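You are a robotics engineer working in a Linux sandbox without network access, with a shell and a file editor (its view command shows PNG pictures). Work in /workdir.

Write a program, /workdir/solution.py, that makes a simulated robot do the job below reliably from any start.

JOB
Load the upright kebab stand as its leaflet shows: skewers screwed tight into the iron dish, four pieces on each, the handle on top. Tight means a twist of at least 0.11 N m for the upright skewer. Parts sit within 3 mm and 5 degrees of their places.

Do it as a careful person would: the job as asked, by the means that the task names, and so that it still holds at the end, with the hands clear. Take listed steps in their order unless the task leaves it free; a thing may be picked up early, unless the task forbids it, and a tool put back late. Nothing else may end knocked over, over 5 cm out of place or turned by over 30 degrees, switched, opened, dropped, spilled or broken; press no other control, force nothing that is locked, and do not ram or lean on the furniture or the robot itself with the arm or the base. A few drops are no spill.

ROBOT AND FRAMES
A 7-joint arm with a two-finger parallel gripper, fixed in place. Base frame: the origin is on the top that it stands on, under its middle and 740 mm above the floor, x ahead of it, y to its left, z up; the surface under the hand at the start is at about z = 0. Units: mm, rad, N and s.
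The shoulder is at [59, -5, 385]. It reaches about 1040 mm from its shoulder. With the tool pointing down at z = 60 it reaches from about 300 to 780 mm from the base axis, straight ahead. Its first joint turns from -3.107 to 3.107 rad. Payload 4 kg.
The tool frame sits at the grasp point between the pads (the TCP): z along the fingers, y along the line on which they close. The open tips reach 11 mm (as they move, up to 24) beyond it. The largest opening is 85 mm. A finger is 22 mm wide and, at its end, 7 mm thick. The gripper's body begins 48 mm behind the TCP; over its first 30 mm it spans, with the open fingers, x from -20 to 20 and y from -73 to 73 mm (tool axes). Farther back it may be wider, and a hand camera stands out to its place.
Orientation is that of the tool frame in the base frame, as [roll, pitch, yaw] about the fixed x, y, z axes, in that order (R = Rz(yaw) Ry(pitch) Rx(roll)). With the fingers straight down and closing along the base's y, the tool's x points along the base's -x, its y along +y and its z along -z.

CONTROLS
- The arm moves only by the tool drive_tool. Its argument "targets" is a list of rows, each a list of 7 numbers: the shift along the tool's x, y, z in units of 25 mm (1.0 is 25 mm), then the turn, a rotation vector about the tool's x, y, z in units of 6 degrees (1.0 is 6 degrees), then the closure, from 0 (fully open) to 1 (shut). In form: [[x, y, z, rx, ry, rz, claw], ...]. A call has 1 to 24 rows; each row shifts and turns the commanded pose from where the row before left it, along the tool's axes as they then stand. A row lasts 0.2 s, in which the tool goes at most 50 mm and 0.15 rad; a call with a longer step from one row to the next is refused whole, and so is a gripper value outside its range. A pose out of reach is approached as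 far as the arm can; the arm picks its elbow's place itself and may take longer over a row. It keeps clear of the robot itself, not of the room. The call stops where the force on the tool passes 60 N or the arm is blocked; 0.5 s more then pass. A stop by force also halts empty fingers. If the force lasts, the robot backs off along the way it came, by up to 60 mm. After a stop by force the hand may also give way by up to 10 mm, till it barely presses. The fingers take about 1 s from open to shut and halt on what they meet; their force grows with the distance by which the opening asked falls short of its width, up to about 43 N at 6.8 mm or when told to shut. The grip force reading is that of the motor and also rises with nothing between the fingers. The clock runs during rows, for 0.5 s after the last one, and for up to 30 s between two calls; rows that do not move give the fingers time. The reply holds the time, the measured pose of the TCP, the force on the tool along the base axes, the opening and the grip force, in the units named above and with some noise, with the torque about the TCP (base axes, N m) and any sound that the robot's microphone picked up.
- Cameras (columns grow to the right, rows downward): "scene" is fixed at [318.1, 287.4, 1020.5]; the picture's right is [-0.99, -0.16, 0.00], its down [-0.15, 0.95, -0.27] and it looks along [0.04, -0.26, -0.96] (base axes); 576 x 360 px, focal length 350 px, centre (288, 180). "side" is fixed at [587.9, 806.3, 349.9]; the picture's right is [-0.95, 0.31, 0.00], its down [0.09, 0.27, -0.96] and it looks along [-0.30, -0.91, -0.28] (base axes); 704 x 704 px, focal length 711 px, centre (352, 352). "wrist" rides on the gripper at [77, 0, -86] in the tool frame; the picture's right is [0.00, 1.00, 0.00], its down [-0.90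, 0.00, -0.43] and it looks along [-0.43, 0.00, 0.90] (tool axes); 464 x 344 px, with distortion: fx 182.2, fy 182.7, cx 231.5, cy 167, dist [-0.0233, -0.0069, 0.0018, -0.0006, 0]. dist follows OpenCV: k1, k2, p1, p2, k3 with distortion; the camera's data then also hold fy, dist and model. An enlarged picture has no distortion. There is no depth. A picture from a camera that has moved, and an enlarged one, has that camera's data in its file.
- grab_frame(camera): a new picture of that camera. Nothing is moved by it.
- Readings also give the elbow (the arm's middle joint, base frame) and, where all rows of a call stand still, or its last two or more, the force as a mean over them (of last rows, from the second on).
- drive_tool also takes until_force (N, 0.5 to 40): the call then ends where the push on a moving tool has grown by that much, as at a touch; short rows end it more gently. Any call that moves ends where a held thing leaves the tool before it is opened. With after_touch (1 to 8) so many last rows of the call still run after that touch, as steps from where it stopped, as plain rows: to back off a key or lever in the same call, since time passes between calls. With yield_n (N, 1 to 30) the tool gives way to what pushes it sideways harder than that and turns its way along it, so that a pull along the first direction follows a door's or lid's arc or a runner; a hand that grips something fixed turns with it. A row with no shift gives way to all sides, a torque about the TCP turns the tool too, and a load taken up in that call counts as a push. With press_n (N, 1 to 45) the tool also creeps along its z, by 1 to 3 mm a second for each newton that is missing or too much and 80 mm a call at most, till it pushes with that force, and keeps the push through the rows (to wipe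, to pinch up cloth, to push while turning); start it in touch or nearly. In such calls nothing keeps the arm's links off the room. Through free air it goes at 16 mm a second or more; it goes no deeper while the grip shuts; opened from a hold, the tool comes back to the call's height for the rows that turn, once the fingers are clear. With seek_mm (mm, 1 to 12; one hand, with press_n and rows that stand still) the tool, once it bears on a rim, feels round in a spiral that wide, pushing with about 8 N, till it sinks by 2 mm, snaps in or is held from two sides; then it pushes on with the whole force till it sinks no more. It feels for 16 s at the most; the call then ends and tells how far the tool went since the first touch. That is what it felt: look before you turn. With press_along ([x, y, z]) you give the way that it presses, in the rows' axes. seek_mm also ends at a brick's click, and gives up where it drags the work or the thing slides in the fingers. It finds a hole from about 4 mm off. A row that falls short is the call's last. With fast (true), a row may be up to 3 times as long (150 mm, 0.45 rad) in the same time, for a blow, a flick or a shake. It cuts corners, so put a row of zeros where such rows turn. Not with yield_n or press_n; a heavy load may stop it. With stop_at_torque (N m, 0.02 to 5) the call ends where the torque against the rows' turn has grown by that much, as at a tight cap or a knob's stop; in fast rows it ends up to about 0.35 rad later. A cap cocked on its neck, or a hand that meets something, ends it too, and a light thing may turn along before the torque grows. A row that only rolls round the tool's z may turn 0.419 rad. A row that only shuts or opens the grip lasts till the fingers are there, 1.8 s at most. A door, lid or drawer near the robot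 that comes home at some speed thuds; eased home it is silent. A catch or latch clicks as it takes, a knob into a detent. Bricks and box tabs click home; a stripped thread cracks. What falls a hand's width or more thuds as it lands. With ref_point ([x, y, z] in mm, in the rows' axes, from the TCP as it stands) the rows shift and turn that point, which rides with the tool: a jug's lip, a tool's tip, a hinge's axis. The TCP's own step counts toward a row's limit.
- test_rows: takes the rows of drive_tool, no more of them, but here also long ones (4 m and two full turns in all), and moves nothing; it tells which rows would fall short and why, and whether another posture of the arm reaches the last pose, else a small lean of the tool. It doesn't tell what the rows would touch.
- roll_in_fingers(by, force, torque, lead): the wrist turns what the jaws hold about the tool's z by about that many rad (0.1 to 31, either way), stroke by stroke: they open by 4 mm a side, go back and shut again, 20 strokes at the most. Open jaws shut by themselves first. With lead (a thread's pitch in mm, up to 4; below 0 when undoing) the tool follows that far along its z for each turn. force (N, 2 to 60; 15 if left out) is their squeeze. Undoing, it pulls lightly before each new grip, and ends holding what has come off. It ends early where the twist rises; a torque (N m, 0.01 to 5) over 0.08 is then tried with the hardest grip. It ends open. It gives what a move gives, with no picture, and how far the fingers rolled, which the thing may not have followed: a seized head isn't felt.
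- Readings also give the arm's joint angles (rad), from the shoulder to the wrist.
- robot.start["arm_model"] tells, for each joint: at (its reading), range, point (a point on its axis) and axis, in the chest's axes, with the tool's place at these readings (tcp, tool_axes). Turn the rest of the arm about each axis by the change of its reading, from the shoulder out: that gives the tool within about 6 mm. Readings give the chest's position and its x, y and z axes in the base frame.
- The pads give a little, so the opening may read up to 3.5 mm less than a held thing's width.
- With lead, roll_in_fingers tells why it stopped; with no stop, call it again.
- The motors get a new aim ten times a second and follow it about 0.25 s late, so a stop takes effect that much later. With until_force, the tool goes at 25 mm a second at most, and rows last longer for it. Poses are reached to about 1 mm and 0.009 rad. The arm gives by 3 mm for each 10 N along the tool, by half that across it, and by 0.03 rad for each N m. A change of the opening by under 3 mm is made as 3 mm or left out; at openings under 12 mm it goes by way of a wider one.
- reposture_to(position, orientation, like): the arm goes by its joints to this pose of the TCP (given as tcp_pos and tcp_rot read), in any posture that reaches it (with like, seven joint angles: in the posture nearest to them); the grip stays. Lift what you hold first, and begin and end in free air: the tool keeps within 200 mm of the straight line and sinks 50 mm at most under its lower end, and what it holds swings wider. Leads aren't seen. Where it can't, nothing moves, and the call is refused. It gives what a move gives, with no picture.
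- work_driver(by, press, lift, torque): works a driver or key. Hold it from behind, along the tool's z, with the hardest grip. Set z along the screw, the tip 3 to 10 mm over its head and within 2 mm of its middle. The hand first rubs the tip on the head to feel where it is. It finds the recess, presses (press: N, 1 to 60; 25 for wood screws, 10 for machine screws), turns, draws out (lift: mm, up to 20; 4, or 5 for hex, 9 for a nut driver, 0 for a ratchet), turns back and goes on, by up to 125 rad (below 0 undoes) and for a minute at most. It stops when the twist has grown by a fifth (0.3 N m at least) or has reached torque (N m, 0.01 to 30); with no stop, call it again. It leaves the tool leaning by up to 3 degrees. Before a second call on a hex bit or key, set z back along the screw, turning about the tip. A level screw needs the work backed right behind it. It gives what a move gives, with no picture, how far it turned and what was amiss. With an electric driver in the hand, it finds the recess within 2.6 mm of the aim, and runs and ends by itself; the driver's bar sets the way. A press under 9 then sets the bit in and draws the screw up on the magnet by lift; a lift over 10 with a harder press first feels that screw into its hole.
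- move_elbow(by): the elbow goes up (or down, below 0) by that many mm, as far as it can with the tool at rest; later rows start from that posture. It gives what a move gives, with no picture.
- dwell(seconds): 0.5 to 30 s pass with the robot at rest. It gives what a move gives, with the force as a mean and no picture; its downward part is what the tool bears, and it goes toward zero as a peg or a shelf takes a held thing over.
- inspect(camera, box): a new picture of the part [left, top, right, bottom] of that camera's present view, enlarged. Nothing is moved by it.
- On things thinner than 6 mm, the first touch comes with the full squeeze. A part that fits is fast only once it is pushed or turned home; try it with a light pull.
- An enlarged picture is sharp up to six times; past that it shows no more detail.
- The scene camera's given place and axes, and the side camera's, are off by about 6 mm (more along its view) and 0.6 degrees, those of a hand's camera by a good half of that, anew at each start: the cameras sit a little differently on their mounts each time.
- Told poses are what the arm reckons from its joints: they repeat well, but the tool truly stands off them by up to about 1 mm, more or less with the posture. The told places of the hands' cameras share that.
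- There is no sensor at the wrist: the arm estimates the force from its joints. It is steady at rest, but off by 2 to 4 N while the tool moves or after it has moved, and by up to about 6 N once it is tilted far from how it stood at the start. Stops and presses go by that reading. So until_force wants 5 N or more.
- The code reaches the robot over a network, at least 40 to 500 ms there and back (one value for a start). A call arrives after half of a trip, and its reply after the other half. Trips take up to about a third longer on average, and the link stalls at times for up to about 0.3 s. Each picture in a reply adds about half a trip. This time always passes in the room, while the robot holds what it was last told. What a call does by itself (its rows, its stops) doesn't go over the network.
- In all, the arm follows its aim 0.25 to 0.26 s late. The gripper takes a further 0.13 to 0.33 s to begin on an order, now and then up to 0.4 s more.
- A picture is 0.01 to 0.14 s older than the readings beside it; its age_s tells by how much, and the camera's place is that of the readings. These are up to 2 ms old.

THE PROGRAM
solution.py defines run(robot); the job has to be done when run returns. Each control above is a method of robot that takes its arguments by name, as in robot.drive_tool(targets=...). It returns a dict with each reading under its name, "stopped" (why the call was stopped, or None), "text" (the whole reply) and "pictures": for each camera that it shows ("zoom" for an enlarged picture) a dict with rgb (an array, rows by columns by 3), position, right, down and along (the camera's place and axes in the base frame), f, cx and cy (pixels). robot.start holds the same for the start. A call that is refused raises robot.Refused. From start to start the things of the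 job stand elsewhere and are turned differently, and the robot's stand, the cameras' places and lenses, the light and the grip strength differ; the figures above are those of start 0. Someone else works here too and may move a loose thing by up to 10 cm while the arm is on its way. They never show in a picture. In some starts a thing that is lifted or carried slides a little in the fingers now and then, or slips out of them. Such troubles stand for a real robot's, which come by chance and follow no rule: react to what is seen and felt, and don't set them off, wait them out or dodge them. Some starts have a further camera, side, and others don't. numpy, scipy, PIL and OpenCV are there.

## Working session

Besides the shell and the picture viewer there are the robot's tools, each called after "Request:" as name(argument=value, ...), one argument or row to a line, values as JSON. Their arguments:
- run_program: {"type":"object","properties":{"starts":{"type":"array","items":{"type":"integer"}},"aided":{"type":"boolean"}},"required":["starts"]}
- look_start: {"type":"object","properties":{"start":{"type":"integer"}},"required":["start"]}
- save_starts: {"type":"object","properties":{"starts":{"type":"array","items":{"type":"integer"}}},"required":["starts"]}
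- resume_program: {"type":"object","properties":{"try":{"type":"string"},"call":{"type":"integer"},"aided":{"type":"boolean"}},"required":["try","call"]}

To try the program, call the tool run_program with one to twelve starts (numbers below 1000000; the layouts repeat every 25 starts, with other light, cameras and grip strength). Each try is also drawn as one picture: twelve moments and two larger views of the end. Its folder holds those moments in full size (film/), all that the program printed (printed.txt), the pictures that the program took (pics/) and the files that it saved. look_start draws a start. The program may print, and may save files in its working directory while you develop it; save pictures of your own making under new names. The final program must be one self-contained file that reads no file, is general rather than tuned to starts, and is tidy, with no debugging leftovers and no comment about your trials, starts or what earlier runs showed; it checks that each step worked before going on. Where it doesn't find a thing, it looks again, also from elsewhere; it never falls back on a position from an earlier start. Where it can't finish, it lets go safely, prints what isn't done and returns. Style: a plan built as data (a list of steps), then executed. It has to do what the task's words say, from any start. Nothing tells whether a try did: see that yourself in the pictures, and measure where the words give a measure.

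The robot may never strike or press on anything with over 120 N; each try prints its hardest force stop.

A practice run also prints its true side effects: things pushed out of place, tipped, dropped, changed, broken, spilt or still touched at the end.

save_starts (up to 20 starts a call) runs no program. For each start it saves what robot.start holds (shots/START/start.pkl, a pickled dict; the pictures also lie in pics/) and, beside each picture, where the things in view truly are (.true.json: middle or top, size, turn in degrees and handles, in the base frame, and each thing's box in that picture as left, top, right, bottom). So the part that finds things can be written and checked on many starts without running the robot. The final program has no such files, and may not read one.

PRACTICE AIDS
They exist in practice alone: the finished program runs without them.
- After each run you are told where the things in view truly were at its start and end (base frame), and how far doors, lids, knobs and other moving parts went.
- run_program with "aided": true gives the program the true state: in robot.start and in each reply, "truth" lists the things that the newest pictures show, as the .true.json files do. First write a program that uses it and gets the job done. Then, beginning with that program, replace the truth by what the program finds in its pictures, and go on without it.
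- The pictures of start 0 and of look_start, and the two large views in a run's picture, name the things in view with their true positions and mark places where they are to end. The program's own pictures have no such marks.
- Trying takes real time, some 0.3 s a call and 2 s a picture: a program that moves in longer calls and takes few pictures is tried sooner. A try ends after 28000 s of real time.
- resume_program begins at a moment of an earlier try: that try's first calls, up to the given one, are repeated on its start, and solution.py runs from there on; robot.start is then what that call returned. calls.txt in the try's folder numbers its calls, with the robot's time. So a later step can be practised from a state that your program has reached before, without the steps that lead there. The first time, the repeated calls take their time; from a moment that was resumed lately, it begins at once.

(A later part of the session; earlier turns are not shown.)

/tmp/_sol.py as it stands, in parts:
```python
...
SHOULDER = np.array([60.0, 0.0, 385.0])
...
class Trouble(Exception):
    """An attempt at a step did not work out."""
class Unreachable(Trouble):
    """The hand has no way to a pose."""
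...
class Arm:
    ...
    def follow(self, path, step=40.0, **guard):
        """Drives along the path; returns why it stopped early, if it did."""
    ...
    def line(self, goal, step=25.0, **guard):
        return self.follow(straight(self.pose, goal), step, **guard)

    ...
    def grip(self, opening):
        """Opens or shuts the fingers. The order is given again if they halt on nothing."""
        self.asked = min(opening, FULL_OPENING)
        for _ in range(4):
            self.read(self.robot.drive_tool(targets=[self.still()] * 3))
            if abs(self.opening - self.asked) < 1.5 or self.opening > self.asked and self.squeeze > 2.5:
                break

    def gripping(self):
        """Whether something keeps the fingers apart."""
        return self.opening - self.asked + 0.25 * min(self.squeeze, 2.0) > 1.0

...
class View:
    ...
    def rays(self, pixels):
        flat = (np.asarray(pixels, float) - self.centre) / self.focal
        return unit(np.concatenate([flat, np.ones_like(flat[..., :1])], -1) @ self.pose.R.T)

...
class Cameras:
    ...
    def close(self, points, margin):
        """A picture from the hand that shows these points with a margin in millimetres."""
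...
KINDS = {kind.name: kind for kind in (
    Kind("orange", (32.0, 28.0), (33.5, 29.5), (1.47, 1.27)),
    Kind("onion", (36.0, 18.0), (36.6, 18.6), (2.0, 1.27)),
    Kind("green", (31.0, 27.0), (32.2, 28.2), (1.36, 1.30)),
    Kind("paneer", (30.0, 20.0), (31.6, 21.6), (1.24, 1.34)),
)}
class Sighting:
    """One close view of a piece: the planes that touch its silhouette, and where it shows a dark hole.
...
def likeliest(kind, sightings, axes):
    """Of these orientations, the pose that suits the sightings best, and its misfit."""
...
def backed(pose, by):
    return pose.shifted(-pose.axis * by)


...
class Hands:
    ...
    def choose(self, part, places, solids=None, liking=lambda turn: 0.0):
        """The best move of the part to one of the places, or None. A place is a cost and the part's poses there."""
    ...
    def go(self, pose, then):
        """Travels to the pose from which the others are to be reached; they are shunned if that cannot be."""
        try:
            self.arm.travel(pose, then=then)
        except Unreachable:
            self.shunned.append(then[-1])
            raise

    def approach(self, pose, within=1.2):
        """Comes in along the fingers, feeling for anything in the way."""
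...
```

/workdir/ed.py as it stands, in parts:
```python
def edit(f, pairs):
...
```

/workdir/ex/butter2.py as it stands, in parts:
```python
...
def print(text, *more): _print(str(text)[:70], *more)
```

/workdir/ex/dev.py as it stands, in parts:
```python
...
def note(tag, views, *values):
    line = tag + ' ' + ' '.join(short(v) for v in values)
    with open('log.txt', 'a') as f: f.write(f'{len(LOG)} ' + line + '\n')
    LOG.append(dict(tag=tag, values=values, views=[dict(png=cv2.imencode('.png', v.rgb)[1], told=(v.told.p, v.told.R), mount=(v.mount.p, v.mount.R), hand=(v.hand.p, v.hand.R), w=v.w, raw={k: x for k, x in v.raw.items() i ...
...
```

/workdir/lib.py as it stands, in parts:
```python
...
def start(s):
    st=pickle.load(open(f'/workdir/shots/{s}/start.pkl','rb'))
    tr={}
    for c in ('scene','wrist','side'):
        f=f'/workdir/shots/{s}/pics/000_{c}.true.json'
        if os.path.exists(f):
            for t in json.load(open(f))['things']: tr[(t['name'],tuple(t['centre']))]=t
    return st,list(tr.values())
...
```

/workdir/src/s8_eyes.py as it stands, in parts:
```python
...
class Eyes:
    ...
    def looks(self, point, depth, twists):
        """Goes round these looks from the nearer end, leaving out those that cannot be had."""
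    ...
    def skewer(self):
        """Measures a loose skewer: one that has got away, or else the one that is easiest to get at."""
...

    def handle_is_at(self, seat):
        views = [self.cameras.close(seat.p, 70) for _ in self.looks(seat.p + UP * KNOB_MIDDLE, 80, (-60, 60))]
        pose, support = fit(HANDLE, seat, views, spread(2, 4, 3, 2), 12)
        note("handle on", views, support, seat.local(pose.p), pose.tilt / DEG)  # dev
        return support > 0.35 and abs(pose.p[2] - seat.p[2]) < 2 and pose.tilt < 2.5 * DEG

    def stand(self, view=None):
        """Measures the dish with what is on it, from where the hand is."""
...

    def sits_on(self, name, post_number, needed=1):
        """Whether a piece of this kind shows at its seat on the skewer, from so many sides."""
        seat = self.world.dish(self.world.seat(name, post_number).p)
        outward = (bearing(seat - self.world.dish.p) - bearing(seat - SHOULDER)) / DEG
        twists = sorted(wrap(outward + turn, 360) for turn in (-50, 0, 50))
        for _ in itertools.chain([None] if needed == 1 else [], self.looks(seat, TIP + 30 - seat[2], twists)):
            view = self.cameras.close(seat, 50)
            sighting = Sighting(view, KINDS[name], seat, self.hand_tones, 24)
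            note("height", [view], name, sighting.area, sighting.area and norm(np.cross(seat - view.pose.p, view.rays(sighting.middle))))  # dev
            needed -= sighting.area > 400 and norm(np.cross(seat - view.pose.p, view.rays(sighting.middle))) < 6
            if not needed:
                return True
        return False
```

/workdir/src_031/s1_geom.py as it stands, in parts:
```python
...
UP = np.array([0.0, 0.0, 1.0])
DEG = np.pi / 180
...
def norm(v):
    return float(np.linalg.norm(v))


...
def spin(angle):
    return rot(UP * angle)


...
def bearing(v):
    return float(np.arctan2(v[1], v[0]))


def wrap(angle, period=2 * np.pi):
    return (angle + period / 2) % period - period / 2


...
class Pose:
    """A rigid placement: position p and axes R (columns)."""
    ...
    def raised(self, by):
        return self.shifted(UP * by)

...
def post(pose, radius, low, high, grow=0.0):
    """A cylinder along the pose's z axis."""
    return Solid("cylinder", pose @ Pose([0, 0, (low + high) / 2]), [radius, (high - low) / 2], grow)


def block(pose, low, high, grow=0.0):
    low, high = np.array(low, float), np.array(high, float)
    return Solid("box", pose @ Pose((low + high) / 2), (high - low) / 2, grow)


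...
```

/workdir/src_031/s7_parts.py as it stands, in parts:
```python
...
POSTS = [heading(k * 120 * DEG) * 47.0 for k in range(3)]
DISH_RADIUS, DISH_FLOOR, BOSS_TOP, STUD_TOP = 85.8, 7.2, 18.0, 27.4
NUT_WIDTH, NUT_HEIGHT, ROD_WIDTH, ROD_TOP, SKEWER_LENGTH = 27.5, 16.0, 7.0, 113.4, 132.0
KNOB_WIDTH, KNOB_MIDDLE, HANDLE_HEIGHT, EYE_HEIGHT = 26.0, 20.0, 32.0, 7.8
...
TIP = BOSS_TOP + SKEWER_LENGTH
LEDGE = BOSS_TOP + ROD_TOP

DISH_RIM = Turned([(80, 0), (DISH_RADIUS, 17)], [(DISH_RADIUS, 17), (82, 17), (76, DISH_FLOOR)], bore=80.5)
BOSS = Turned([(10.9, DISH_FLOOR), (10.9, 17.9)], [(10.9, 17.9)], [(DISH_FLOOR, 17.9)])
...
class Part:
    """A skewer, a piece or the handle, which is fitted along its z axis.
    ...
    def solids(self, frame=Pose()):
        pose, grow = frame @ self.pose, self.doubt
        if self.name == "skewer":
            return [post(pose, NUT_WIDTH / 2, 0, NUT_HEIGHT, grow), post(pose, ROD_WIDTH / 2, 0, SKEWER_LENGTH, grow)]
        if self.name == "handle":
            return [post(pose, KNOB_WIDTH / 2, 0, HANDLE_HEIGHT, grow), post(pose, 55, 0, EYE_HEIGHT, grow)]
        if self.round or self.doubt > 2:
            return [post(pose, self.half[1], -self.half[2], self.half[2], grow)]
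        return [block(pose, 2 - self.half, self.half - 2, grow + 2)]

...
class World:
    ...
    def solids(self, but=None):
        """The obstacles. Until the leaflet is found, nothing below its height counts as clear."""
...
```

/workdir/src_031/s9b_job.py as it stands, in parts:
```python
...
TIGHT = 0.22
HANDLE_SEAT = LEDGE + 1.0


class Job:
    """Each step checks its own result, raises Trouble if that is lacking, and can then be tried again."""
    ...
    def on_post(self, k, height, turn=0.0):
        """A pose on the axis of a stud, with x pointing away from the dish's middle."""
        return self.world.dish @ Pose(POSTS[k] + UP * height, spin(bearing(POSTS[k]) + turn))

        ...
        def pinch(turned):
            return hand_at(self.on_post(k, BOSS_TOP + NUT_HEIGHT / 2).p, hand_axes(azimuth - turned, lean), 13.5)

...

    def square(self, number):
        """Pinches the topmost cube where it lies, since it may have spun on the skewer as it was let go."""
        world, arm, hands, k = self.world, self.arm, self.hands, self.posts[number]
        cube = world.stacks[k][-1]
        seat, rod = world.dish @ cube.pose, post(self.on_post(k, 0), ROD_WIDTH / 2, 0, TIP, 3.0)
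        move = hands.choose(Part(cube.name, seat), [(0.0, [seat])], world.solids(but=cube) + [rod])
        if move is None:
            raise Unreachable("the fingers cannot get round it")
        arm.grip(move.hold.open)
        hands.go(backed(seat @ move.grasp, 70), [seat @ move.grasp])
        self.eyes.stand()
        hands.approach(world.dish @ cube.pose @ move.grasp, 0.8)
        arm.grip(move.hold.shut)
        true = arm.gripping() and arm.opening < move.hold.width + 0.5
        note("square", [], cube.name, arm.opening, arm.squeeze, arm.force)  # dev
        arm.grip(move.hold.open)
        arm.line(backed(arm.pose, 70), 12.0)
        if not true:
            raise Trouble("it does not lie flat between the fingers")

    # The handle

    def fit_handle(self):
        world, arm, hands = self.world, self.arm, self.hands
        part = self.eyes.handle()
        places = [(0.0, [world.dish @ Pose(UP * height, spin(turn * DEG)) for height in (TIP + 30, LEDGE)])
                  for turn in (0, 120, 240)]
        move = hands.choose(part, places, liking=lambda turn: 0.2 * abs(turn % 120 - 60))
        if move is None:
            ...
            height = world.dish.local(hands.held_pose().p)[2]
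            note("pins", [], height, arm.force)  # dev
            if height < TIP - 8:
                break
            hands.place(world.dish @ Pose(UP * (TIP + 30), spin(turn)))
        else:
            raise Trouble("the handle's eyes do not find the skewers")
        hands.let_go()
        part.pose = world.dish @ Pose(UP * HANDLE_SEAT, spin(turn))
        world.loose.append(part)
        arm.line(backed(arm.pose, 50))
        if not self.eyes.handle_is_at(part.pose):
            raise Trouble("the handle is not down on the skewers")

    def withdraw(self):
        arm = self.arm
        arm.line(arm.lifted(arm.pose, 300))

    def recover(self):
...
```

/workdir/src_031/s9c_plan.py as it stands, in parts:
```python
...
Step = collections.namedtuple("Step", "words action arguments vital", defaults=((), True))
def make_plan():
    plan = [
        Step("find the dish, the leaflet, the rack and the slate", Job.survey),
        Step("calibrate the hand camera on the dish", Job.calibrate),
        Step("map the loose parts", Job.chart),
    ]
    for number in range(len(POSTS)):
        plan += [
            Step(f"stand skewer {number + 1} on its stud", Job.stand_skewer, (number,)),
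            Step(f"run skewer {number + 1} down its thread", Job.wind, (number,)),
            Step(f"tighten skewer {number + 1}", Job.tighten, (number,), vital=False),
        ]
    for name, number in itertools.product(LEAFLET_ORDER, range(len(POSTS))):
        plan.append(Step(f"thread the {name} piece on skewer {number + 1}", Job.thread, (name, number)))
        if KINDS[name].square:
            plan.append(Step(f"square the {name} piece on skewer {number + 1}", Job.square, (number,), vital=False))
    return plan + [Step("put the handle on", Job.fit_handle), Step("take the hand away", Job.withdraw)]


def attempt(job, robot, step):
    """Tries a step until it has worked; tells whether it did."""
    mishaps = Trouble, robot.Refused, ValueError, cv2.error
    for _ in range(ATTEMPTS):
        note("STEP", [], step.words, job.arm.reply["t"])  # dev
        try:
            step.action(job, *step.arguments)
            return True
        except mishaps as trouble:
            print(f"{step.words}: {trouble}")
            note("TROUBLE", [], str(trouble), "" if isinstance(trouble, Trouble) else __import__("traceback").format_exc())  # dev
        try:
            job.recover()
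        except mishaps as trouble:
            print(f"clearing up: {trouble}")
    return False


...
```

```bash
cd /workdir && tail -75 runs/032_start1122/calls.txt | sed 's/ s drive_tool/d/; s/ s inspect/I/; s/ s test_rows/T/; s/ s reposture_to/R/; s/ s grab_frame/G/' | tr '\n' ';'; echo; tail -32 runs/032_start1122/log.txt | cut -c1-150
cat > solution.py <<'E'
def run(robot):
    g = robot.grab_frame(camera='scene')
    print(robot.start['tcp_pos'], robot.start['width'])
E
```

```text
764 1631.4d;765 1631.9I;766 1632.6T;767 1637.6d;768 1638.0I;769 1640.1d;770 1640.6T;771 1646.1d;772 1648.8d;773 1650.8d;774 1651.3I;775 1653.7d;776 1654.2T;777 1658.1d;778 1661.7d;779 1662.2I;780 1665.5d;781 1669.8d;782 1671.0d;783 1673.0d;784 1675.8d;785 1676.2I;786 1678.1d;787 1678.6T;788 1682.8d;789 1683.2I;790 1685.5d;791 1688.3d;792 1690.2d;793 1692.2d;794 1695.1d;795 1695.6T;796 1698.9d;797 1699.4I;798 1700.0G;799 1700.8T;800 1704.2d;801 1704.7I;802 1705.3T;803 1708.7d;804 1709.1I;805 1709.8T;806 1713.2d;807 1713.6I;808 1717.1d;809 1718.6d;810 1720.2d;811 1721.8d;812 1722.2T;813 1726.0d;814 1728.7d;815 1730.2d;816 1732.6d;817 1734.8d;818 1735.4T;819 1740.2d;820 1740.6I;821 1741.3I;822 1744.2d;823 1745.8d;824 1747.4d;825 1748.9d;826 1750.5d;827 1754.5d;828 1756.7d;829 1759.0d;830 1760.8d;831 1764.9R;832 1765.4T;833 1768.3d;834 1768.7I;835 1769.4T;836 1774.4d;837 1774.8I;838 1777.5d;
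223 take paneer 28.80 5.10 [-0.2  -0.35  0.46]
224 stand 0.86 [-0.21 -0.99 -0.01] 0.16
225 slip paneer [-0.24 -0.25  0.05] 0.96 
226 thread [0. 0. 0.] 108.62 [-1.6  0.  -0.1] 28.80
227 release 1.62
228 height paneer 1060.25 0.37
229 STEP square the paneer piece on skewer 2 1597.20
230 choose paneer (3, 0, 42.0) 
231 stand 0.85 [-0.52 -0.48  0.1 ] -0.31
232 square paneer 28.80 5.10 [-0.53  0.34  1.48]
233 STEP thread the paneer piece on skewer 3 1617.10
234 piece paneer [960, 976, 1005] 0.05 [453.07 132.09   9.75] 1.50
235 choose paneer (9, 0, 42.0) 
236 take paneer 28.80 4.30 [-0.33 -0.37 -0.11]
237 stand 0.83 [ 1.21  0.54 -0.2 ] 0.21
238 slip paneer [0. 0. 0.] 0.91 
239 thread [0. 0. 0.] 109.66 [-1.7 -0.9 -0.7] 28.80
240 release 0.46
241 height paneer 986.03 0.44
242 STEP square the paneer piece on skewer 3 1675.80
243 choose paneer (4, 0, 42.0) 
244 stand 0.87 [-0.26 -0.15 -0.22] -0.34
245 square paneer 28.80 5.30 [-2.3   0.55  0.12]
246 STEP put the handle on 1695.10
247 handle 0.75 [855.8  351.7    0.46] [-1.6   2.6   0.46] 0.05 [855.62 352.34  26.23]
248 choose handle (34, -30, 44.0) 
249 take handle 25.20 24.70 [ 0.49 -0.78 -0.33]
250 stand 0.62 [0.4  1.52 0.13] -0.58
251 held handle 0.77 [ 0.25  0.09 -0.04] [ 0.17 -0.19  0.15]
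252 pins 133.16 [-1.6 -1.7  1.4]
253 handle on 0.77 [-0.86 -0.53  0.  ] 0.16
254 STEP take the hand away 1774.40
```

```bash
cd /workdir && cat > solution.py <<'E'
import numpy as np
def show(robot, tag, r):
    g = robot.grab_frame(camera='wrist')
    o = [(t['centre'], t['yaw']) for t in g['truth'] if ('paneer' in t['name'] or 'handle' in t['name'] or 'green' in t['name']) and t['centre'][2] > 40]
    print(tag, round(r['t'], 1), r['width'], r['tcp_pos'], np.round(np.degrees(r['tcp_rot'])), r['contact_force'], o)
def run(robot):
    show(robot, 'start', robot.start)
    from scipy.spatial.transform import Rotation
    R = Rotation.from_euler('xyz', robot.start['tcp_rot']).as_matrix()
    d = (R.T @ [0, 0, -1.5] / 25).tolist()
    for n in (6, 4, 2, 1, 1):
        show(robot, f'down {n}', robot.drive_tool(targets=[[*d, 0, 0, 0, 1]] * n, until_force=9))
    show(robot, 'open', robot.drive_tool(targets=[[0, 0, 0, 0, 0, 0, 1 - 44 / 85]] * 3))
    show(robot, 'back', robot.drive_tool(targets=[[0, 0, -0.5, 0, 0, 0, 1 - 44 / 85]] * 4))
E
```

```text
(no output)
```

Request:
resume_program(
  try="032_start1122",
  call=826,
  aided=true,
)

```text
start 1122: the program ran to its end; ended at 1768 s after 15 calls; force stops 0; side effects: none; picture: runs/035_start1122/film.png
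truly, at the start (base frame, mm): iron drip dish middle [522.0, 351.0, 14.0], turned 164.0 degrees; orange tikka cube middle [311.0, 420.0, 26.0], turned 144.0 degrees; orange tikka cube middle [323.0, 206.0, 26.0], turned 63.0 degrees; orange tikka cube middle [260.0, 421.0, 26.0], turned -4.0 degrees; onion chunk middle [171.0, 319.0, 21.0], turned 38.0 degrees; onion chunk middle [176.0, 390.0, 21.0], turned -152.0 degrees; onion chunk middle [205.0, 464.0, 9.0], turned -129.0 degrees; green tikka cube middle [134.0, 457.0, 14.0], turned -18.0 degrees; green tikka cube middle [284.0, 104.0, 14.0], turned 43.0 degrees; green tikka cube middle [406.0, 96.0, 14.0], turned -11.0 degrees; paneer cube middle [453.0, 132.0, 10.0], turned -97.0 degrees; paneer cube middle [221.0, 111.0, 10.0], turned -156.0 degrees; paneer cube middle [378.0, 420.0, 22.0], turned -165.0 degrees; three-armed handle middle [860.0, 363.0, 16.0], turned -18.0 degrees; upright skewer middle [726.0, 151.0, 80.0], turned 14.0 degrees; upright skewer middle [708.0, 219.0, 80.0], turned 14.0 degrees
truly, at the end (base frame, mm): iron drip dish middle [519.0, 350.0, 14.0], turned 160.0 degrees; orange tikka cube middle [502.0, 306.0, 48.0], turned 70.0 degrees; orange tikka cube middle [565.0, 359.0, 48.0], turned 8.0 degrees; orange tikka cube middle [489.0, 386.0, 48.0], turned 128.0 degrees; onion chunk middle [566.0, 359.0, 71.0], turned 50.0 degrees; onion chunk middle [489.0, 387.0, 71.0], turned 73.0 degrees; onion chunk middle [503.0, 307.0, 71.0], turned 110.0 degrees; green tikka cube middle [566.0, 359.0, 94.0], turned -79.0 degrees; green tikka cube middle [489.0, 386.0, 94.0], turned 130.0 degrees; green tikka cube middle [503.0, 306.0, 94.0], turned 160.0 degrees; paneer cube middle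 [503.0, 306.0, 117.0], turned 60.0 degrees; paneer cube middle [488.0, 387.0, 117.0], turned -51.0 degrees; paneer cube middle [565.0, 358.0, 117.0], turned -171.0 degrees; three-armed handle middle [531.0, 353.0, 148.0], turned -80.0 degrees; upright skewer middle [565.0, 358.0, 84.0], turned 24.0 degrees; upright skewer middle [489.0, 386.0, 84.0], turned 143.0 degrees
start 1750.5 25.2 [513.3, 358.6, 189.7] [180. -30. -51.] [-1.9, -1.3, -1.1] [([566.0, 359.0, 94.0], -79.0), ([489.0, 386.0, 94.0], 130.0), ([503.0, 306.0, 94.0], 159.0), ([504.0, 306.0, 117.0], 69.0), ([488.0, 386.0, 117.0], -51.0), ([565.0, 358.0, 117.0], -171.0), ([531.0, 353.0, 168.0], -80.0)]
down 6 1753.5 25.2 [513.8, 357.7, 180.4] [180. -30. -51.] [-1.5, -2.6, -0.7] [([566.0, 359.0, 94.0], -79.0), ([489.0, 386.0, 94.0], 130.0), ([503.0, 306.0, 94.0], 160.0), ([503.0, 306.0, 117.0], 60.0), ([488.0, 387.0, 117.0], -51.0), ([565.0, 358.0, 117.0], -171.0), ([531.0, 352.0, 158.0], -80.0)]
down 4 1755.9 25.2 [513.9, 357.6, 175.6] [180. -30. -51.] [-1.1, -3.2, -0.1] [([566.0, 359.0, 94.0], -79.0), ([489.0, 386.0, 94.0], 130.0), ([503.0, 306.0, 94.0], 160.0), ([503.0, 306.0, 117.0], 60.0), ([488.0, 387.0, 117.0], -51.0), ([565.0, 358.0, 117.0], -171.0), ([532.0, 352.0, 154.0], -80.0)]
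down 2 1757.9 25.2 [513.7, 357.7, 171.8] [180. -30. -51.] [-0.7, -1.0, -1.2] [([566.0, 359.0, 94.0], -79.0), ([489.0, 386.0, 94.0], 130.0), ([503.0, 306.0, 94.0], 160.0), ([503.0, 306.0, 117.0], 60.0), ([488.0, 387.0, 117.0], -51.0), ([565.0, 358.0, 117.0], -171.0), ([531.0, 352.0, 150.0], -81.0)]
down 1 1759.8 25.2 [513.7, 357.9, 171.6] [180. -30. -52.] [-1.3, -2.7, 0.8] [([566.0, 359.0, 94.0], -79.0), ([489.0, 386.0, 94.0], 130.0), ([503.0, 306.0, 94.0], 160.0), ([503.0, 306.0, 117.0], 60.0), ([488.0, 387.0, 117.0], -51.0), ([565.0, 358.0, 117.0], -171.0), ([531.0, 352.0, 150.0], -81.0)]
down 1 1761.6 25.2 [513.2, 358.3, 170.6] [180. -30. -52.] [-1.9, -1.8, 1.8] [([566.0, 359.0, 94.0], -79.0), ([489.0, 386.0, 94.0], 130.0), ([503.0, 306.0, 94.0], 160.0), ([503.0, 306.0, 117.0], 60.0), ([488.0, 387.0, 117.0], -51.0), ([565.0, 358.0, 117.0], -171.0), ([531.0, 353.0, 149.0], -80.0)]
open 1764.4 44.4 [513.6, 357.4, 169.6] [180. -30. -52.] [-0.7, -0.4, -1.2] [([566.0, 359.0, 94.0], -79.0), ([489.0, 386.0, 94.0], 130.0), ([503.0, 306.0, 94.0], 160.0), ([503.0, 306.0, 117.0], 60.0), ([488.0, 387.0, 117.0], -51.0), ([565.0, 358.0, 117.0], -171.0), ([531.0, 353.0, 148.0], -80.0)]
back 1766.9 44.4 [497.9, 378.1, 212.6] [180. -30. -52.] [0.1, -1.0, -1.5] [([566.0, 359.0, 94.0], -79.0), ([489.0, 386.0, 94.0], 130.0), ([503.0, 306.0, 94.0], 160.0), ([503.0, 306.0, 117.0], 60.0), ([488.0, 387.0, 117.0], -51.0), ([565.0, 358.0, 117.0], -171.0), ([531.0, 353.0, 148.0], -80.0)]
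```

```bash
cd /workdir && grep -n "def likeness" -B14 -A10 src/s5_map.py; grep -n "def wrap" -A4 src/s1_geom.py;  grep -n "^def block" -A8 src/s1_geom.py; grep -n "def line" -A12 src/s2_arm.py; cat ed.py; cat ex/butter2.py | head -30
```

```text
13-WHITE = np.log(255 + 12)
14-
15-# Least and greatest tones of each colour, against those of the counter.
16-COLOURS = {
17-    "orange": ((-3, 0.40, 0.30), (3, 3, 3)),
18-    "onion": ((-3, 0.11, -3), (3, 3, 0.10)),
19-    "green": ((-3, -3, 0.24), (3, -0.04, 3)),
20-    "paneer": ((0.10, -0.03, 0.07), (3, 0.14, 0.36)),
21-    "cream": ((-3, -0.03, 0.065), (3, 0.14, 0.40)),
22-    "knob": ((-3, 0.14, 0.15), (0.0, 0.45, 0.62)),
23-    "plain": ((-3, -0.09, -0.12), (0.25, 0.09, 0.12)),
24-}
25-
26-
27:def likeness(relative_tones, colour):
28-    """From 0 to 1, how well each pixel has the colour."""
29-    low, high = COLOURS[colour]
30-    inside = np.minimum(relative_tones - np.float32(low), np.float32(high) - relative_tones)
31-    return np.nan_to_num(np.clip(inside / np.float32([0.16, 0.06, 0.08]) + 0.5, 0, 1).min(-1))
32-
33-
34-def counter_tones(view, dish):
35-    """The tones of the counter, as seen round the dish."""
36-    ring = np.vstack([circle(radius, 60, dish.p[:2])[0] for radius in (97, 105, 115)])
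37-    return np.nanmedian(view.at(flat(ring, 0)), 0)
44:def wrap(angle, period=2 * np.pi):
45-    return (angle + period / 2) % period - period / 2
46-
47-
48-def angle_between(a, b):
152:def block(pose, low, high, grow=0.0):
153-    low, high = np.array(low, float), np.array(high, float)
154-    return Solid("box", pose @ Pose((low + high) / 2), (high - low) / 2, grow)
155-
156-
157-def balls_in_box(low, high, largest=9.0):
158-    """Balls (x, y, z, radius) that line a box from within."""
159-    low, high = np.minimum(low, high), np.maximum(low, high)
160-    radius = min(largest, (high - low).min() / 2)
225:    def line(self, goal, step=25.0, **guard):
226-        return self.follow(straight(self.pose, goal), step, **guard)
227-
228-    def settle(self, goal, point=(0, 0, 0), within=1.2):
229-        """Takes out the error at this point of the tool's frame, as far as the joints' steps allow."""
230-        for _ in range(6):
231-            error = goal(point) - self.pose(point)
232-            if norm(rotvec(self.pose.R.T @ goal.R)) > 0.015:
233-                self.follow([goal])
234-            elif norm(error * [1, 1, 0.5]) > within:
235-                self.follow([self.pose.shifted(error)])
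236-            else:
237-                break
def edit(f, pairs):
    f='/workdir/src/'+f if '/' not in f else f
    s=open(f).read()
    for a,b in pairs:
        if isinstance(a,tuple):
            i=s.index(a[0]); j=s.index(a[1],i) if a[1] else len(s); s=s[:i]+b+s[j:]
        else:
            assert s.count(a)==1,(f,a,s.count(a)); s=s.replace(a,b)
    open(f,'w').write(s)
_bring = Hands.bring
RNG = []
DROPS = []
def _dropping(self, poses):
    arm, world = self.arm, self.world
    if not RNG: RNG.append(np.random.default_rng(int(abs(arm.robot.start['tcp_pos'][0] * 10) + arm.reply['t'] * 10)))
    rng = RNG[0]
    to_stand = norm((poses[0].p - world.dish.p)[:2]) < 60
    if to_stand and self.part.kind and rng.random() < 0.45 and DROPS.count(self.part.name) < 1 + (self.part.name == 'onion'):
        goal = Pose(at_height(world.dish.p + heading(rng.random() * 7) * rng.random() * 15, poses[0].p[2] - 15), poses[0].R)
        _bring(self, [goal])
        DROPS.append(self.part.name)
        note('DROP', [], self.part.name, world.dish.local(self.held_pose().p))
        asked = arm.asked
        arm.grip(arm.opening + 10); arm.read(arm.robot.dwell(seconds=2)); arm.grip(asked)
        where(self, self.part.name)
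        raise Trouble('x')
    return _bring(self, poses)
def where(self, name):
    t = self.arm.robot.grab_frame(camera='wrist').get('truth', [])
    note('truth', [], [self.world.dish.local(x['centre']).round().tolist() for x in t if name in x['name'] and norm(self.world.dish.local(x['centre'])) < 150].__repr__())
Hands.bring = _dropping
_drag = Hands.drag
def _dragging(self, piece):
    _drag(self, piece); where(self, piece.name)
Hands.drag = _dragging
_print = print
def print(text, *more): _print(str(text)[:70], *more)
```

```bash
cd /workdir && cp -r src src_032 && python - <<'E'
from ed import edit
edit('s8_eyes.py',[
(('    def sits_on(self',None),'''    def looks_at_seat(self, seat):
        """Goes round the looks at a point on a skewer, from its outer side."""
        outward = (bearing(seat - self.world.dish.p) - bearing(seat - SHOULDER)) / DEG
        return self.looks(seat, TIP + 30 - seat[2], sorted(wrap(outward + turn, 360) for turn in (-50, 0, 50)))

    def sits_on(self, name, post_number, needed=1):
        """Whether a piece of this kind shows at its seat on the skewer, from so many sides."""
        seat = self.world.dish(self.world.seat(name, post_number).p)
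        for _ in itertools.chain([None] if needed == 1 else [], self.looks_at_seat(seat)):
            view = self.cameras.close(seat, 50)
            sighting = Sighting(view, KINDS[name], seat, self.hand_tones, 24)
            note("height", [view], name, sighting.area, sighting.area and norm(np.cross(seat - view.pose.p, view.rays(sighting.middle))))  # dev
            needed -= sighting.area > 400 and norm(np.cross(seat - view.pose.p, view.rays(sighting.middle))) < 6
            if not needed:
                return True
        return False

    def turn_of(self, cube):
        """The angle by which a threaded cube is turned on its skewer."""
        seat = self.world.dish @ cube.pose
        sightings = [Sighting(self.cameras.close(seat.p, 36), cube.kind, seat.p, self.hand_tones, 28)
                     for _ in self.looks_at_seat(seat.p)]
        seen = [sighting for sighting in sightings if sighting.area >= 450]
        if len(seen) < 2:
            raise Trouble("the piece does not show clearly")
        pose, misfit = likeliest(cube.kind, seen, np.array([seat.R @ spin(t * DEG) for t in np.arange(-45, 45, 0.5)]))
        note("turn", [s.view for s in sightings], cube.name, len(seen), misfit, wrap(pose.yaw - seat.yaw) / DEG, TRUE_TURN(self, cube), ((seat.p, seat.R), ))  # dev
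        return wrap(pose.yaw - seat.yaw)
''')])
edit('s7_parts.py',[
('''            return [post(pose, KNOB_WIDTH / 2, 0, HANDLE_HEIGHT, grow), post(pose, 55, 0, EYE_HEIGHT, grow)]
''','''            arms = [block(pose @ Pose(R=spin(bearing(at))), [0, -8, 0], [55, 8, EYE_HEIGHT], grow) for at in POSTS]
            return [post(pose, KNOB_WIDTH / 2, 0, HANDLE_HEIGHT, grow), *arms]
''')])
edit('s9b_job.py',[
('HANDLE_SEAT = LEDGE + 1.0\n','HANDLE_SEAT = LEDGE + 1.0\nSQUARE = 3.75 * DEG\n'),
(('    def square(self','    # The handle'),'''    def pinch(self, number, turn=0.0):
        """Grips the topmost cube where it lies, turned by this angle, and leaves it with a face outward."""
        world, arm, hands, k = self.world, self.arm, self.hands, self.posts[number]
        cube = world.stacks[k][-1]
        seat, rod = world.dish @ cube.pose, post(self.on_post(k, 0), ROD_WIDTH / 2, 0, TIP, 3.0)
        turned = Pose(R=spin(turn))
        move = hands.choose(Part(cube.name, seat @ turned), [(0.0, [seat])], world.solids(but=cube) + [rod])
        if move is None:
            raise Unreachable("the fingers cannot get round it")
        arm.grip(move.hold.open)
        hands.go(backed(seat @ turned @ move.grasp, 70), [seat @ turned @ move.grasp, seat @ move.grasp])
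        self.eyes.stand()
        seat = world.dish @ cube.pose
        hands.approach(seat @ turned @ move.grasp, 0.8)
        arm.grip(move.hold.shut)
        held = arm.gripping()
        note("square", [], cube.name, turn / DEG, arm.opening, arm.squeeze, arm.force)  # dev
        if turn:
            arm.follow([seat @ Pose(R=spin(angle)) @ move.grasp for angle in np.linspace(turn, 0, 9)[1:]], 2.0)
        arm.grip(move.hold.open)
        arm.line(backed(arm.pose, 70), 12.0)
        if not held:
            raise Trouble("it is not between the fingers")

    def square(self, number):
        """Turns the topmost cube back if it has spun on its skewer."""
        cube = self.world.stacks[self.posts[number]][-1]
        turn = self.eyes.turn_of(cube)
        if abs(turn) > SQUARE:
            self.pinch(number, turn)
            if abs(self.eyes.turn_of(cube)) > SQUARE:
                raise Trouble("it is still turned on its skewer")

'''),
('''        part.pose = world.dish @ Pose(UP * HANDLE_SEAT, spin(turn))
        world.loose.append(part)
        arm.line(backed(arm.pose, 50))
        if not self.eyes.handle_is_at(part.pose):
            raise Trouble("the handle is not down on the skewers")
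''','''        part.pose = world.dish @ Pose(UP * HANDLE_SEAT, spin(turn))
        world.loose.append(part)
        arm.line(backed(arm.pose, 50))
        if not self.eyes.handle_is_on():
            raise Trouble("the handle is not down on the skewers")

    def check_handle(self):
        if not self.eyes.handle_is_on():
            self.fit_handle()
'''),
('HANDLE_SEAT = LEDGE + 1.0\n',''),
])
edit('s7_parts.py',[('LEDGE = BOSS_TOP + ROD_TOP\n','LEDGE = BOSS_TOP + ROD_TOP\nHANDLE_SEAT = LEDGE + 1.0\n')])
edit('s8_eyes.py',[('''    def handle_is_at(self, seat):
''','''    def handle_is_on(self):
        """Whether the handle lies level on the skewers' shoulders."""
        seat = self.world.dish.raised(HANDLE_SEAT)
''')])
edit('s9c_plan.py',[(('        if KINDS[name].square:','\n\ndef attempt'),'''        if KINDS[name].square:
            plan += [
                Step(f"pinch the {name} piece on skewer {number + 1} flat", Job.pinch, (number,), vital=False),
                Step(f"square the {name} piece on skewer {number + 1}", Job.square, (number,), vital=False),
            ]
    plan.append(Step("put the handle on", Job.fit_handle))
    for number in range(len(POSTS)):
        plan.append(Step(f"keep the top piece on skewer {number + 1} square", Job.square, (number,), vital=False))
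    return plan + [Step("see that the handle is still on", Job.check_handle), Step("take the hand away", Job.withdraw)]
''')])
E
cat >> ex/dev.py <<'E'
def TRUE_TURN(eyes, cube):
    seat = eyes.world.dish @ cube.pose
    t = [x for x in eyes.arm.robot.grab_frame(camera='wrist').get('truth', []) if cube.name in x['name'] and norm(x['centre'] - seat.p) < 8]
    return float(wrap(t[0]['yaw'] - seat.yaw / DEG, 90)) if t else None
E
cat > ex/spin.py <<'E'
SPIN = []
_square = Job.square
SPUN = set()
def _spinning(self, number):
    if not SPIN: SPIN.append(np.random.default_rng(int(self.arm.reply['t'] * 10)))
    rng = SPIN[0]
    key = (number, len(self.world.stacks[self.posts[number]]), any(p.name == 'handle' for p in self.world.loose))
    if key not in SPUN:
        SPUN.add(key)
        if rng.random() < 0.5:
            cube = self.world.stacks[self.posts[number]][-1]
            keep, a = cube.pose, rng.choice([-1, 1]) * rng.uniform(6, 25) * DEG
            cube.pose = keep @ Pose(R=spin(a)); note('SPIN', [], a / DEG)
            try: self.pinch(number, -a)
            finally: cube.pose = keep
    _square(self, number)
Job.square = _spinning
E
grep -n "def raised" -A3 src/s1_geom.py; python build.py ex/dev.py ex/spin.py
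```

```text
89:    def raised(self, by):
90-        return self.shifted(UP * by)
91-
92-    def turned(self, R, about):
```

Request:
run_program(
  starts=[903,909,914,920],
  aided=true,
)

```text
start 903: the program ran to its end; ended at 2095 s after 1294 calls; force stops 0; side effects: none; picture: runs/036_start903/film.png
truly, at the start (base frame, mm): iron drip dish middle [325.0, 232.0, 14.0], turned -87.0 degrees; orange tikka cube middle [141.0, 477.0, 14.0], turned -116.0 degrees; orange tikka cube middle [490.0, 570.0, 14.0], turned 77.0 degrees; orange tikka cube middle [112.0, 560.0, 14.0], turned 77.0 degrees; onion chunk middle [156.0, 340.0, 9.0], turned -111.0 degrees; onion chunk middle [279.0, 597.0, 14.0], turned -2.0 degrees; onion chunk middle [281.0, 472.0, 21.0], turned -174.0 degrees; green tikka cube middle [176.0, 570.0, 26.0], turned 41.0 degrees; green tikka cube middle [337.0, 522.0, 26.0], turned 116.0 degrees; green tikka cube middle [357.0, 600.0, 16.0], turned -84.0 degrees; paneer cube middle [212.0, 407.0, 22.0], turned -41.0 degrees; paneer cube middle [418.0, 607.0, 10.0], turned 128.0 degrees; paneer cube middle [293.0, 381.0, 22.0], turned -29.0 degrees; three-armed handle middle [346.0, -85.0, 16.0], turned 24.0 degrees; upright skewer middle [222.0, 32.0, 80.0], turned -77.0 degrees; upright skewer middle [290.0, 47.0, 80.0], turned -77.0 degrees
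truly, at the end (base frame, mm): iron drip dish middle [324.0, 232.0, 14.0], turned -96.0 degrees; orange tikka cube middle [297.0, 194.0, 48.0], turned 54.0 degrees; orange tikka cube middle [306.0, 275.0, 48.0], turned 115.0 degrees; orange tikka cube middle [372.0, 227.0, 48.0], turned -8.0 degrees; onion chunk middle [371.0, 227.0, 71.0], turned -113.0 degrees; onion chunk middle [305.0, 275.0, 71.0], turned 120.0 degrees; onion chunk middle [297.0, 194.0, 71.0], turned 58.0 degrees; green tikka cube middle [306.0, 275.0, 94.0], turned 114.0 degrees; green tikka cube middle [297.0, 194.0, 94.0], turned 53.0 degrees; green tikka cube middle [371.0, 227.0, 94.0], turned -97.0 degrees; paneer cube middle [306.0, 275.0, 117.0], turned 23.0 degrees; paneer cube middle [371.0, 227.0, 117.0], turned 84.0 degrees; paneer cube middle [296.0, 193.0, 117.0], turned -127.0 degrees; three-armed handle middle [337.0, 231.0, 148.0], turned -96.0 degrees; upright skewer middle [371.0, 227.0, 84.0], turned -83.0 degrees; upright skewer middle [305.0, 275.0, 84.0], turned 36.0 degrees
keep the top piece on skewer 1 square: the piece does not show clearly
keep the top piece on skewer 1 square: the piece does not show clearly
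keep the top piece on skewer 1 square: the piece does not show clearly
keep the top piece on skewer 1 square: the piece does not show clearly
keep the top piece on skewer 1 square: the piece does not show clearly
keep the top piece on skewer 1 square: the piece does not show clearly
keep the top piece on skewer 2 square: it is still turned on its skewer
keep the top piece on skewer 2 square: it is still turned on its skewer
keep the top piece on skewer 2 square: it is still turned on its skewer
keep the top piece on skewer 2 square: it is still turned on its skewer
keep the top piece on skewer 3 square: the piece does not show clearly
Not done: keep the top piece on skewer 1 square
real 1623 cpu 127

start 909: the program ran to its end; ended at 2239 s after 1431 calls; force stops 0; side effects: none; picture: runs/036_start909/film.png
truly, at the start (base frame, mm): iron drip dish middle [271.0, -242.0, 14.0], turned 180.0 degrees; orange tikka cube middle [542.0, -151.0, 26.0], turned -56.0 degrees; orange tikka cube middle [571.0, -73.0, 14.0], turned -102.0 degrees; orange tikka cube middle [393.0, -291.0, 16.0], turned -89.0 degrees; onion chunk middle [644.0, -94.0, 9.0], turned 159.0 degrees; onion chunk middle [445.0, -401.0, 9.0], turned 95.0 degrees; onion chunk middle [517.0, -295.0, 21.0], turned -16.0 degrees; green tikka cube middle [577.0, -211.0, 26.0], turned -96.0 degrees; green tikka cube middle [349.0, -94.0, 14.0], turned -90.0 degrees; green tikka cube middle [672.0, -303.0, 16.0], turned 98.0 degrees; paneer cube middle [656.0, -182.0, 10.0], turned 35.0 degrees; paneer cube middle [515.0, -425.0, 10.0], turned -141.0 degrees; paneer cube middle [382.0, -378.0, 10.0], turned 11.0 degrees; three-armed handle middle [-72.0, -309.0, 16.0],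 turned -56.0 degrees; upright skewer middle [85.0, -165.0, 80.0], turned -169.0 degrees; upright skewer middle [98.0, -234.0, 80.0], turned -169.0 degrees
truly, at the end (base frame, mm): iron drip dish middle [270.0, -246.0, 14.0], turned 174.0 degrees; orange tikka cube middle [232.0, -218.0, 48.0], turned 53.0 degrees; orange tikka cube middle [265.0, -293.0, 48.0], turned 82.0 degrees; orange tikka cube middle [313.0, -228.0, 48.0], turned 25.0 degrees; onion chunk middle [313.0, -227.0, 71.0], turned -175.0 degrees; onion chunk middle [264.0, -293.0, 71.0], turned 3.0 degrees; onion chunk middle [232.0, -219.0, 71.0], turned -143.0 degrees; green tikka cube middle [232.0, -219.0, 94.0], turned -37.0 degrees; green tikka cube middle [264.0, -293.0, 94.0], turned 174.0 degrees; green tikka cube middle [313.0, -227.0, 94.0], turned -158.0 degrees; paneer cube middle [232.0, -219.0, 117.0], turned -126.0 degrees; paneer cube middle [312.0, -227.0, 117.0], turned -157.0 degrees; paneer cube middle [265.0, -293.0, 117.0], turned -97.0 degrees; three-armed handle middle [280.0, -242.0, 148.0], turned -66.0 degrees; upright skewer middle [265.0, -293.0, 84.0], turned 152.0 degrees; upright skewer middle [313.0, -227.0, 84.0], turned -148.0 degrees
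keep the top piece on skewer 1 square: the piece does not show clearly
keep the top piece on skewer 1 square: the piece does not show clearly
keep the top piece on skewer 1 square: the piece does not show clearly
keep the top piece on skewer 1 square: the piece does not show clearly
keep the top piece on skewer 1 square: the piece does not show clearly
keep the top piece on skewer 1 square: the piece does not show clearly
keep the top piece on skewer 2 square: it is still turned on its skewer
keep the top piece on skewer 2 square: it is still turned on its skewer
keep the top piece on skewer 2 square: it is still turned on its skewer
keep the top piece on skewer 2 square: it is still turned on its skewer
keep the top piece on skewer 2 square: it is still turned on its skewer
keep the top piece on skewer 2 square: it is still turned on its skewer
Not done: keep the top piece on skewer 1 square; keep the top piece on skewer 2 square
real 1757 cpu 134

start 914: the program ran to its end; ended at 1811 s after 1114 calls; force stops 0; side effects: none; picture: runs/036_start914/film.png
truly, at the start (base frame, mm): iron drip dish middle [225.0, -281.0, 14.0], turned 165.0 degrees; orange tikka cube middle [640.0, -426.0, 14.0], turned 142.0 degrees; orange tikka cube middle [511.0, -341.0, 26.0], turned 138.0 degrees; orange tikka cube middle [409.0, -449.0, 17.0], turned -113.0 degrees; onion chunk middle [607.0, -262.0, 9.0], turned 129.0 degrees; onion chunk middle [328.0, -131.0, 9.0], turned -57.0 degrees; onion chunk middle [370.0, -266.0, 21.0], turned -13.0 degrees; green tikka cube middle [435.0, -104.0, 14.0], turned 176.0 degrees; green tikka cube middle [430.0, -263.0, 26.0], turned -42.0 degrees; green tikka cube middle [541.0, -479.0, 14.0], turned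 103.0 degrees; paneer cube middle [355.0, -207.0, 14.0], turned -175.0 degrees; paneer cube middle [600.0, -140.0, 10.0], turned 38.0 degrees; paneer cube middle [508.0, -119.0, 10.0], turned 115.0 degrees; three-armed handle middle [-123.0, -390.0, 16.0], turned 26.0 degrees; upright skewer middle [23.0, -199.0, 80.0], turned 174.0 degrees; upright skewer middle [16.0, -269.0, 80.0], turned 174.0 degrees
truly, at the end (base frame, mm): iron drip dish middle [226.0, -278.0, 14.0], turned 154.0 degrees; orange tikka cube middle [205.0, -321.0, 48.0], turned 63.0 degrees; orange tikka cube middle [200.0, -239.0, 48.0], turned -146.0 degrees; orange tikka cube middle [273.0, -275.0, 48.0], turned -174.0 degrees; onion chunk middle [199.0, -240.0, 71.0], turned -12.0 degrees; onion chunk middle [273.0, -274.0, 71.0], turned -59.0 degrees; onion chunk middle [206.0, -320.0, 71.0], turned -119.0 degrees; green tikka cube middle [206.0, -320.0, 94.0], turned 64.0 degrees; green tikka cube middle [200.0, -240.0, 94.0], turned 36.0 degrees; green tikka cube middle [273.0, -274.0, 94.0], turned 94.0 degrees; paneer cube middle [199.0, -240.0, 117.0], turned -55.0 degrees; paneer cube middle [206.0, -321.0, 117.0], turned -122.0 degrees; paneer cube middle [272.0, -274.0, 117.0], turned 95.0 degrees; three-armed handle middle [238.0, -278.0, 148.0], turned -86.0 degrees; upright skewer middle [206.0, -320.0, 84.0], turned 140.0 degrees; upright skewer middle [273.0, -275.0, 84.0], turned -179.0 degrees
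keep the top piece on skewer 1 square: the piece does not show clearly
keep the top piece on skewer 1 square: the piece does not show clearly
keep the top piece on skewer 1 square: the piece does not show clearly
keep the top piece on skewer 1 square: the piece does not show clearly
keep the top piece on skewer 1 square: the piece does not show clearly
keep the top piece on skewer 1 square: the piece does not show clearly
Not done: keep the top piece on skewer 1 square
real 1409 cpu 106

start 920: the program ran to its end; ended at 2292 s after 1451 calls; force stops 0; side effects: none; picture: runs/036_start920/film.png
truly, at the start (base frame, mm): iron drip dish middle [293.0, -238.0, 14.0], turned 11.0 degrees; orange tikka cube middle [662.0, -342.0, 16.0], turned -93.0 degrees; orange tikka cube middle [509.0, -293.0, 26.0], turned -137.0 degrees; orange tikka cube middle [584.0, -121.0, 14.0], turned 49.0 degrees; onion chunk middle [563.0, -182.0, 21.0], turned -62.0 degrees; onion chunk middle [614.0, -486.0, 9.0], turned 126.0 degrees; onion chunk middle [507.0, -367.0, 21.0], turned -66.0 degrees; green tikka cube middle [445.0, -452.0, 14.0], turned 123.0 degrees; green tikka cube middle [213.0, -434.0, 14.0], turned -103.0 degrees; green tikka cube middle [470.0, -183.0, 26.0], turned -173.0 degrees; paneer cube middle [510.0, -457.0, 10.0], turned 178.0 degrees; paneer cube middle [364.0, -411.0, 10.0], turned 90.0 degrees; paneer cube middle [656.0, -256.0, 10.0], turned -168.0 degrees; three-armed handle middle [-41.0, -267.0, 16.0], turned 5.0 degrees; upright skewer middle [77.0, -188.0, 80.0], turned -172.0 degrees; upright skewer middle [86.0, -257.0, 80.0], turned -172.0 degrees
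truly, at the end (base frame, mm): iron drip dish middle [292.0, -237.0, 14.0], turned 8.0 degrees; orange tikka cube middle [285.0, -191.0, 48.0], turned 7.0 degrees; orange tikka cube middle [255.0, -266.0, 48.0], turned 126.0 degrees; orange tikka cube middle [336.0, -255.0, 48.0], turned -23.0 degrees; onion chunk middle [255.0, -267.0, 71.0], turned 152.0 degrees; onion chunk middle [336.0, -254.0, 71.0], turned 104.0 degrees; onion chunk middle [286.0, -191.0, 71.0], turned 34.0 degrees; green tikka cube middle [336.0, -255.0, 94.0], turned 67.0 degrees; green tikka cube middle [255.0, -267.0, 94.0], turned 37.0 degrees; green tikka cube middle [286.0, -191.0, 94.0], turned 7.0 degrees; paneer cube middle [255.0, -266.0, 117.0], turned 135.0 degrees; paneer cube middle [335.0, -255.0, 117.0], turned 67.0 degrees; paneer cube middle [286.0, -191.0, 117.0], turned -11.0 degrees; three-armed handle middle [290.0, -226.0, 148.0], turned 8.0 degrees; upright skewer middle [336.0, -255.0, 84.0], turned 171.0 degrees; upright skewer middle [255.0, -266.0, 84.0], turned 147.0 degrees
thread the orange piece on skewer 1: the part has slipped out of the fingers
keep the top piece on skewer 1 square: the piece does not show clearly
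keep the top piece on skewer 1 square: the piece does not show clearly
keep the top piece on skewer 1 square: the piece does not show clearly
keep the top piece on skewer 1 square: the piece does not show clearly
keep the top piece on skewer 1 square: the piece does not show clearly
keep the top piece on skewer 1 square: the piece does not show clearly
keep the top piece on skewer 2 square: it is still turned on its skewer
keep the top piece on skewer 2 square: it is still turned on its skewer
keep the top piece on skewer 2 square: it is still turned on its skewer
keep the top piece on skewer 2 square: it is still turned on its skewer
keep the top piece on skewer 2 square: it is still turned on its skewer
keep the top piece on skewer 2 square: it is still turned on its skewer
Not done: keep the top piece on skewer 1 square; keep the top piece on skewer 2 square
real 1826 cpu 134
```

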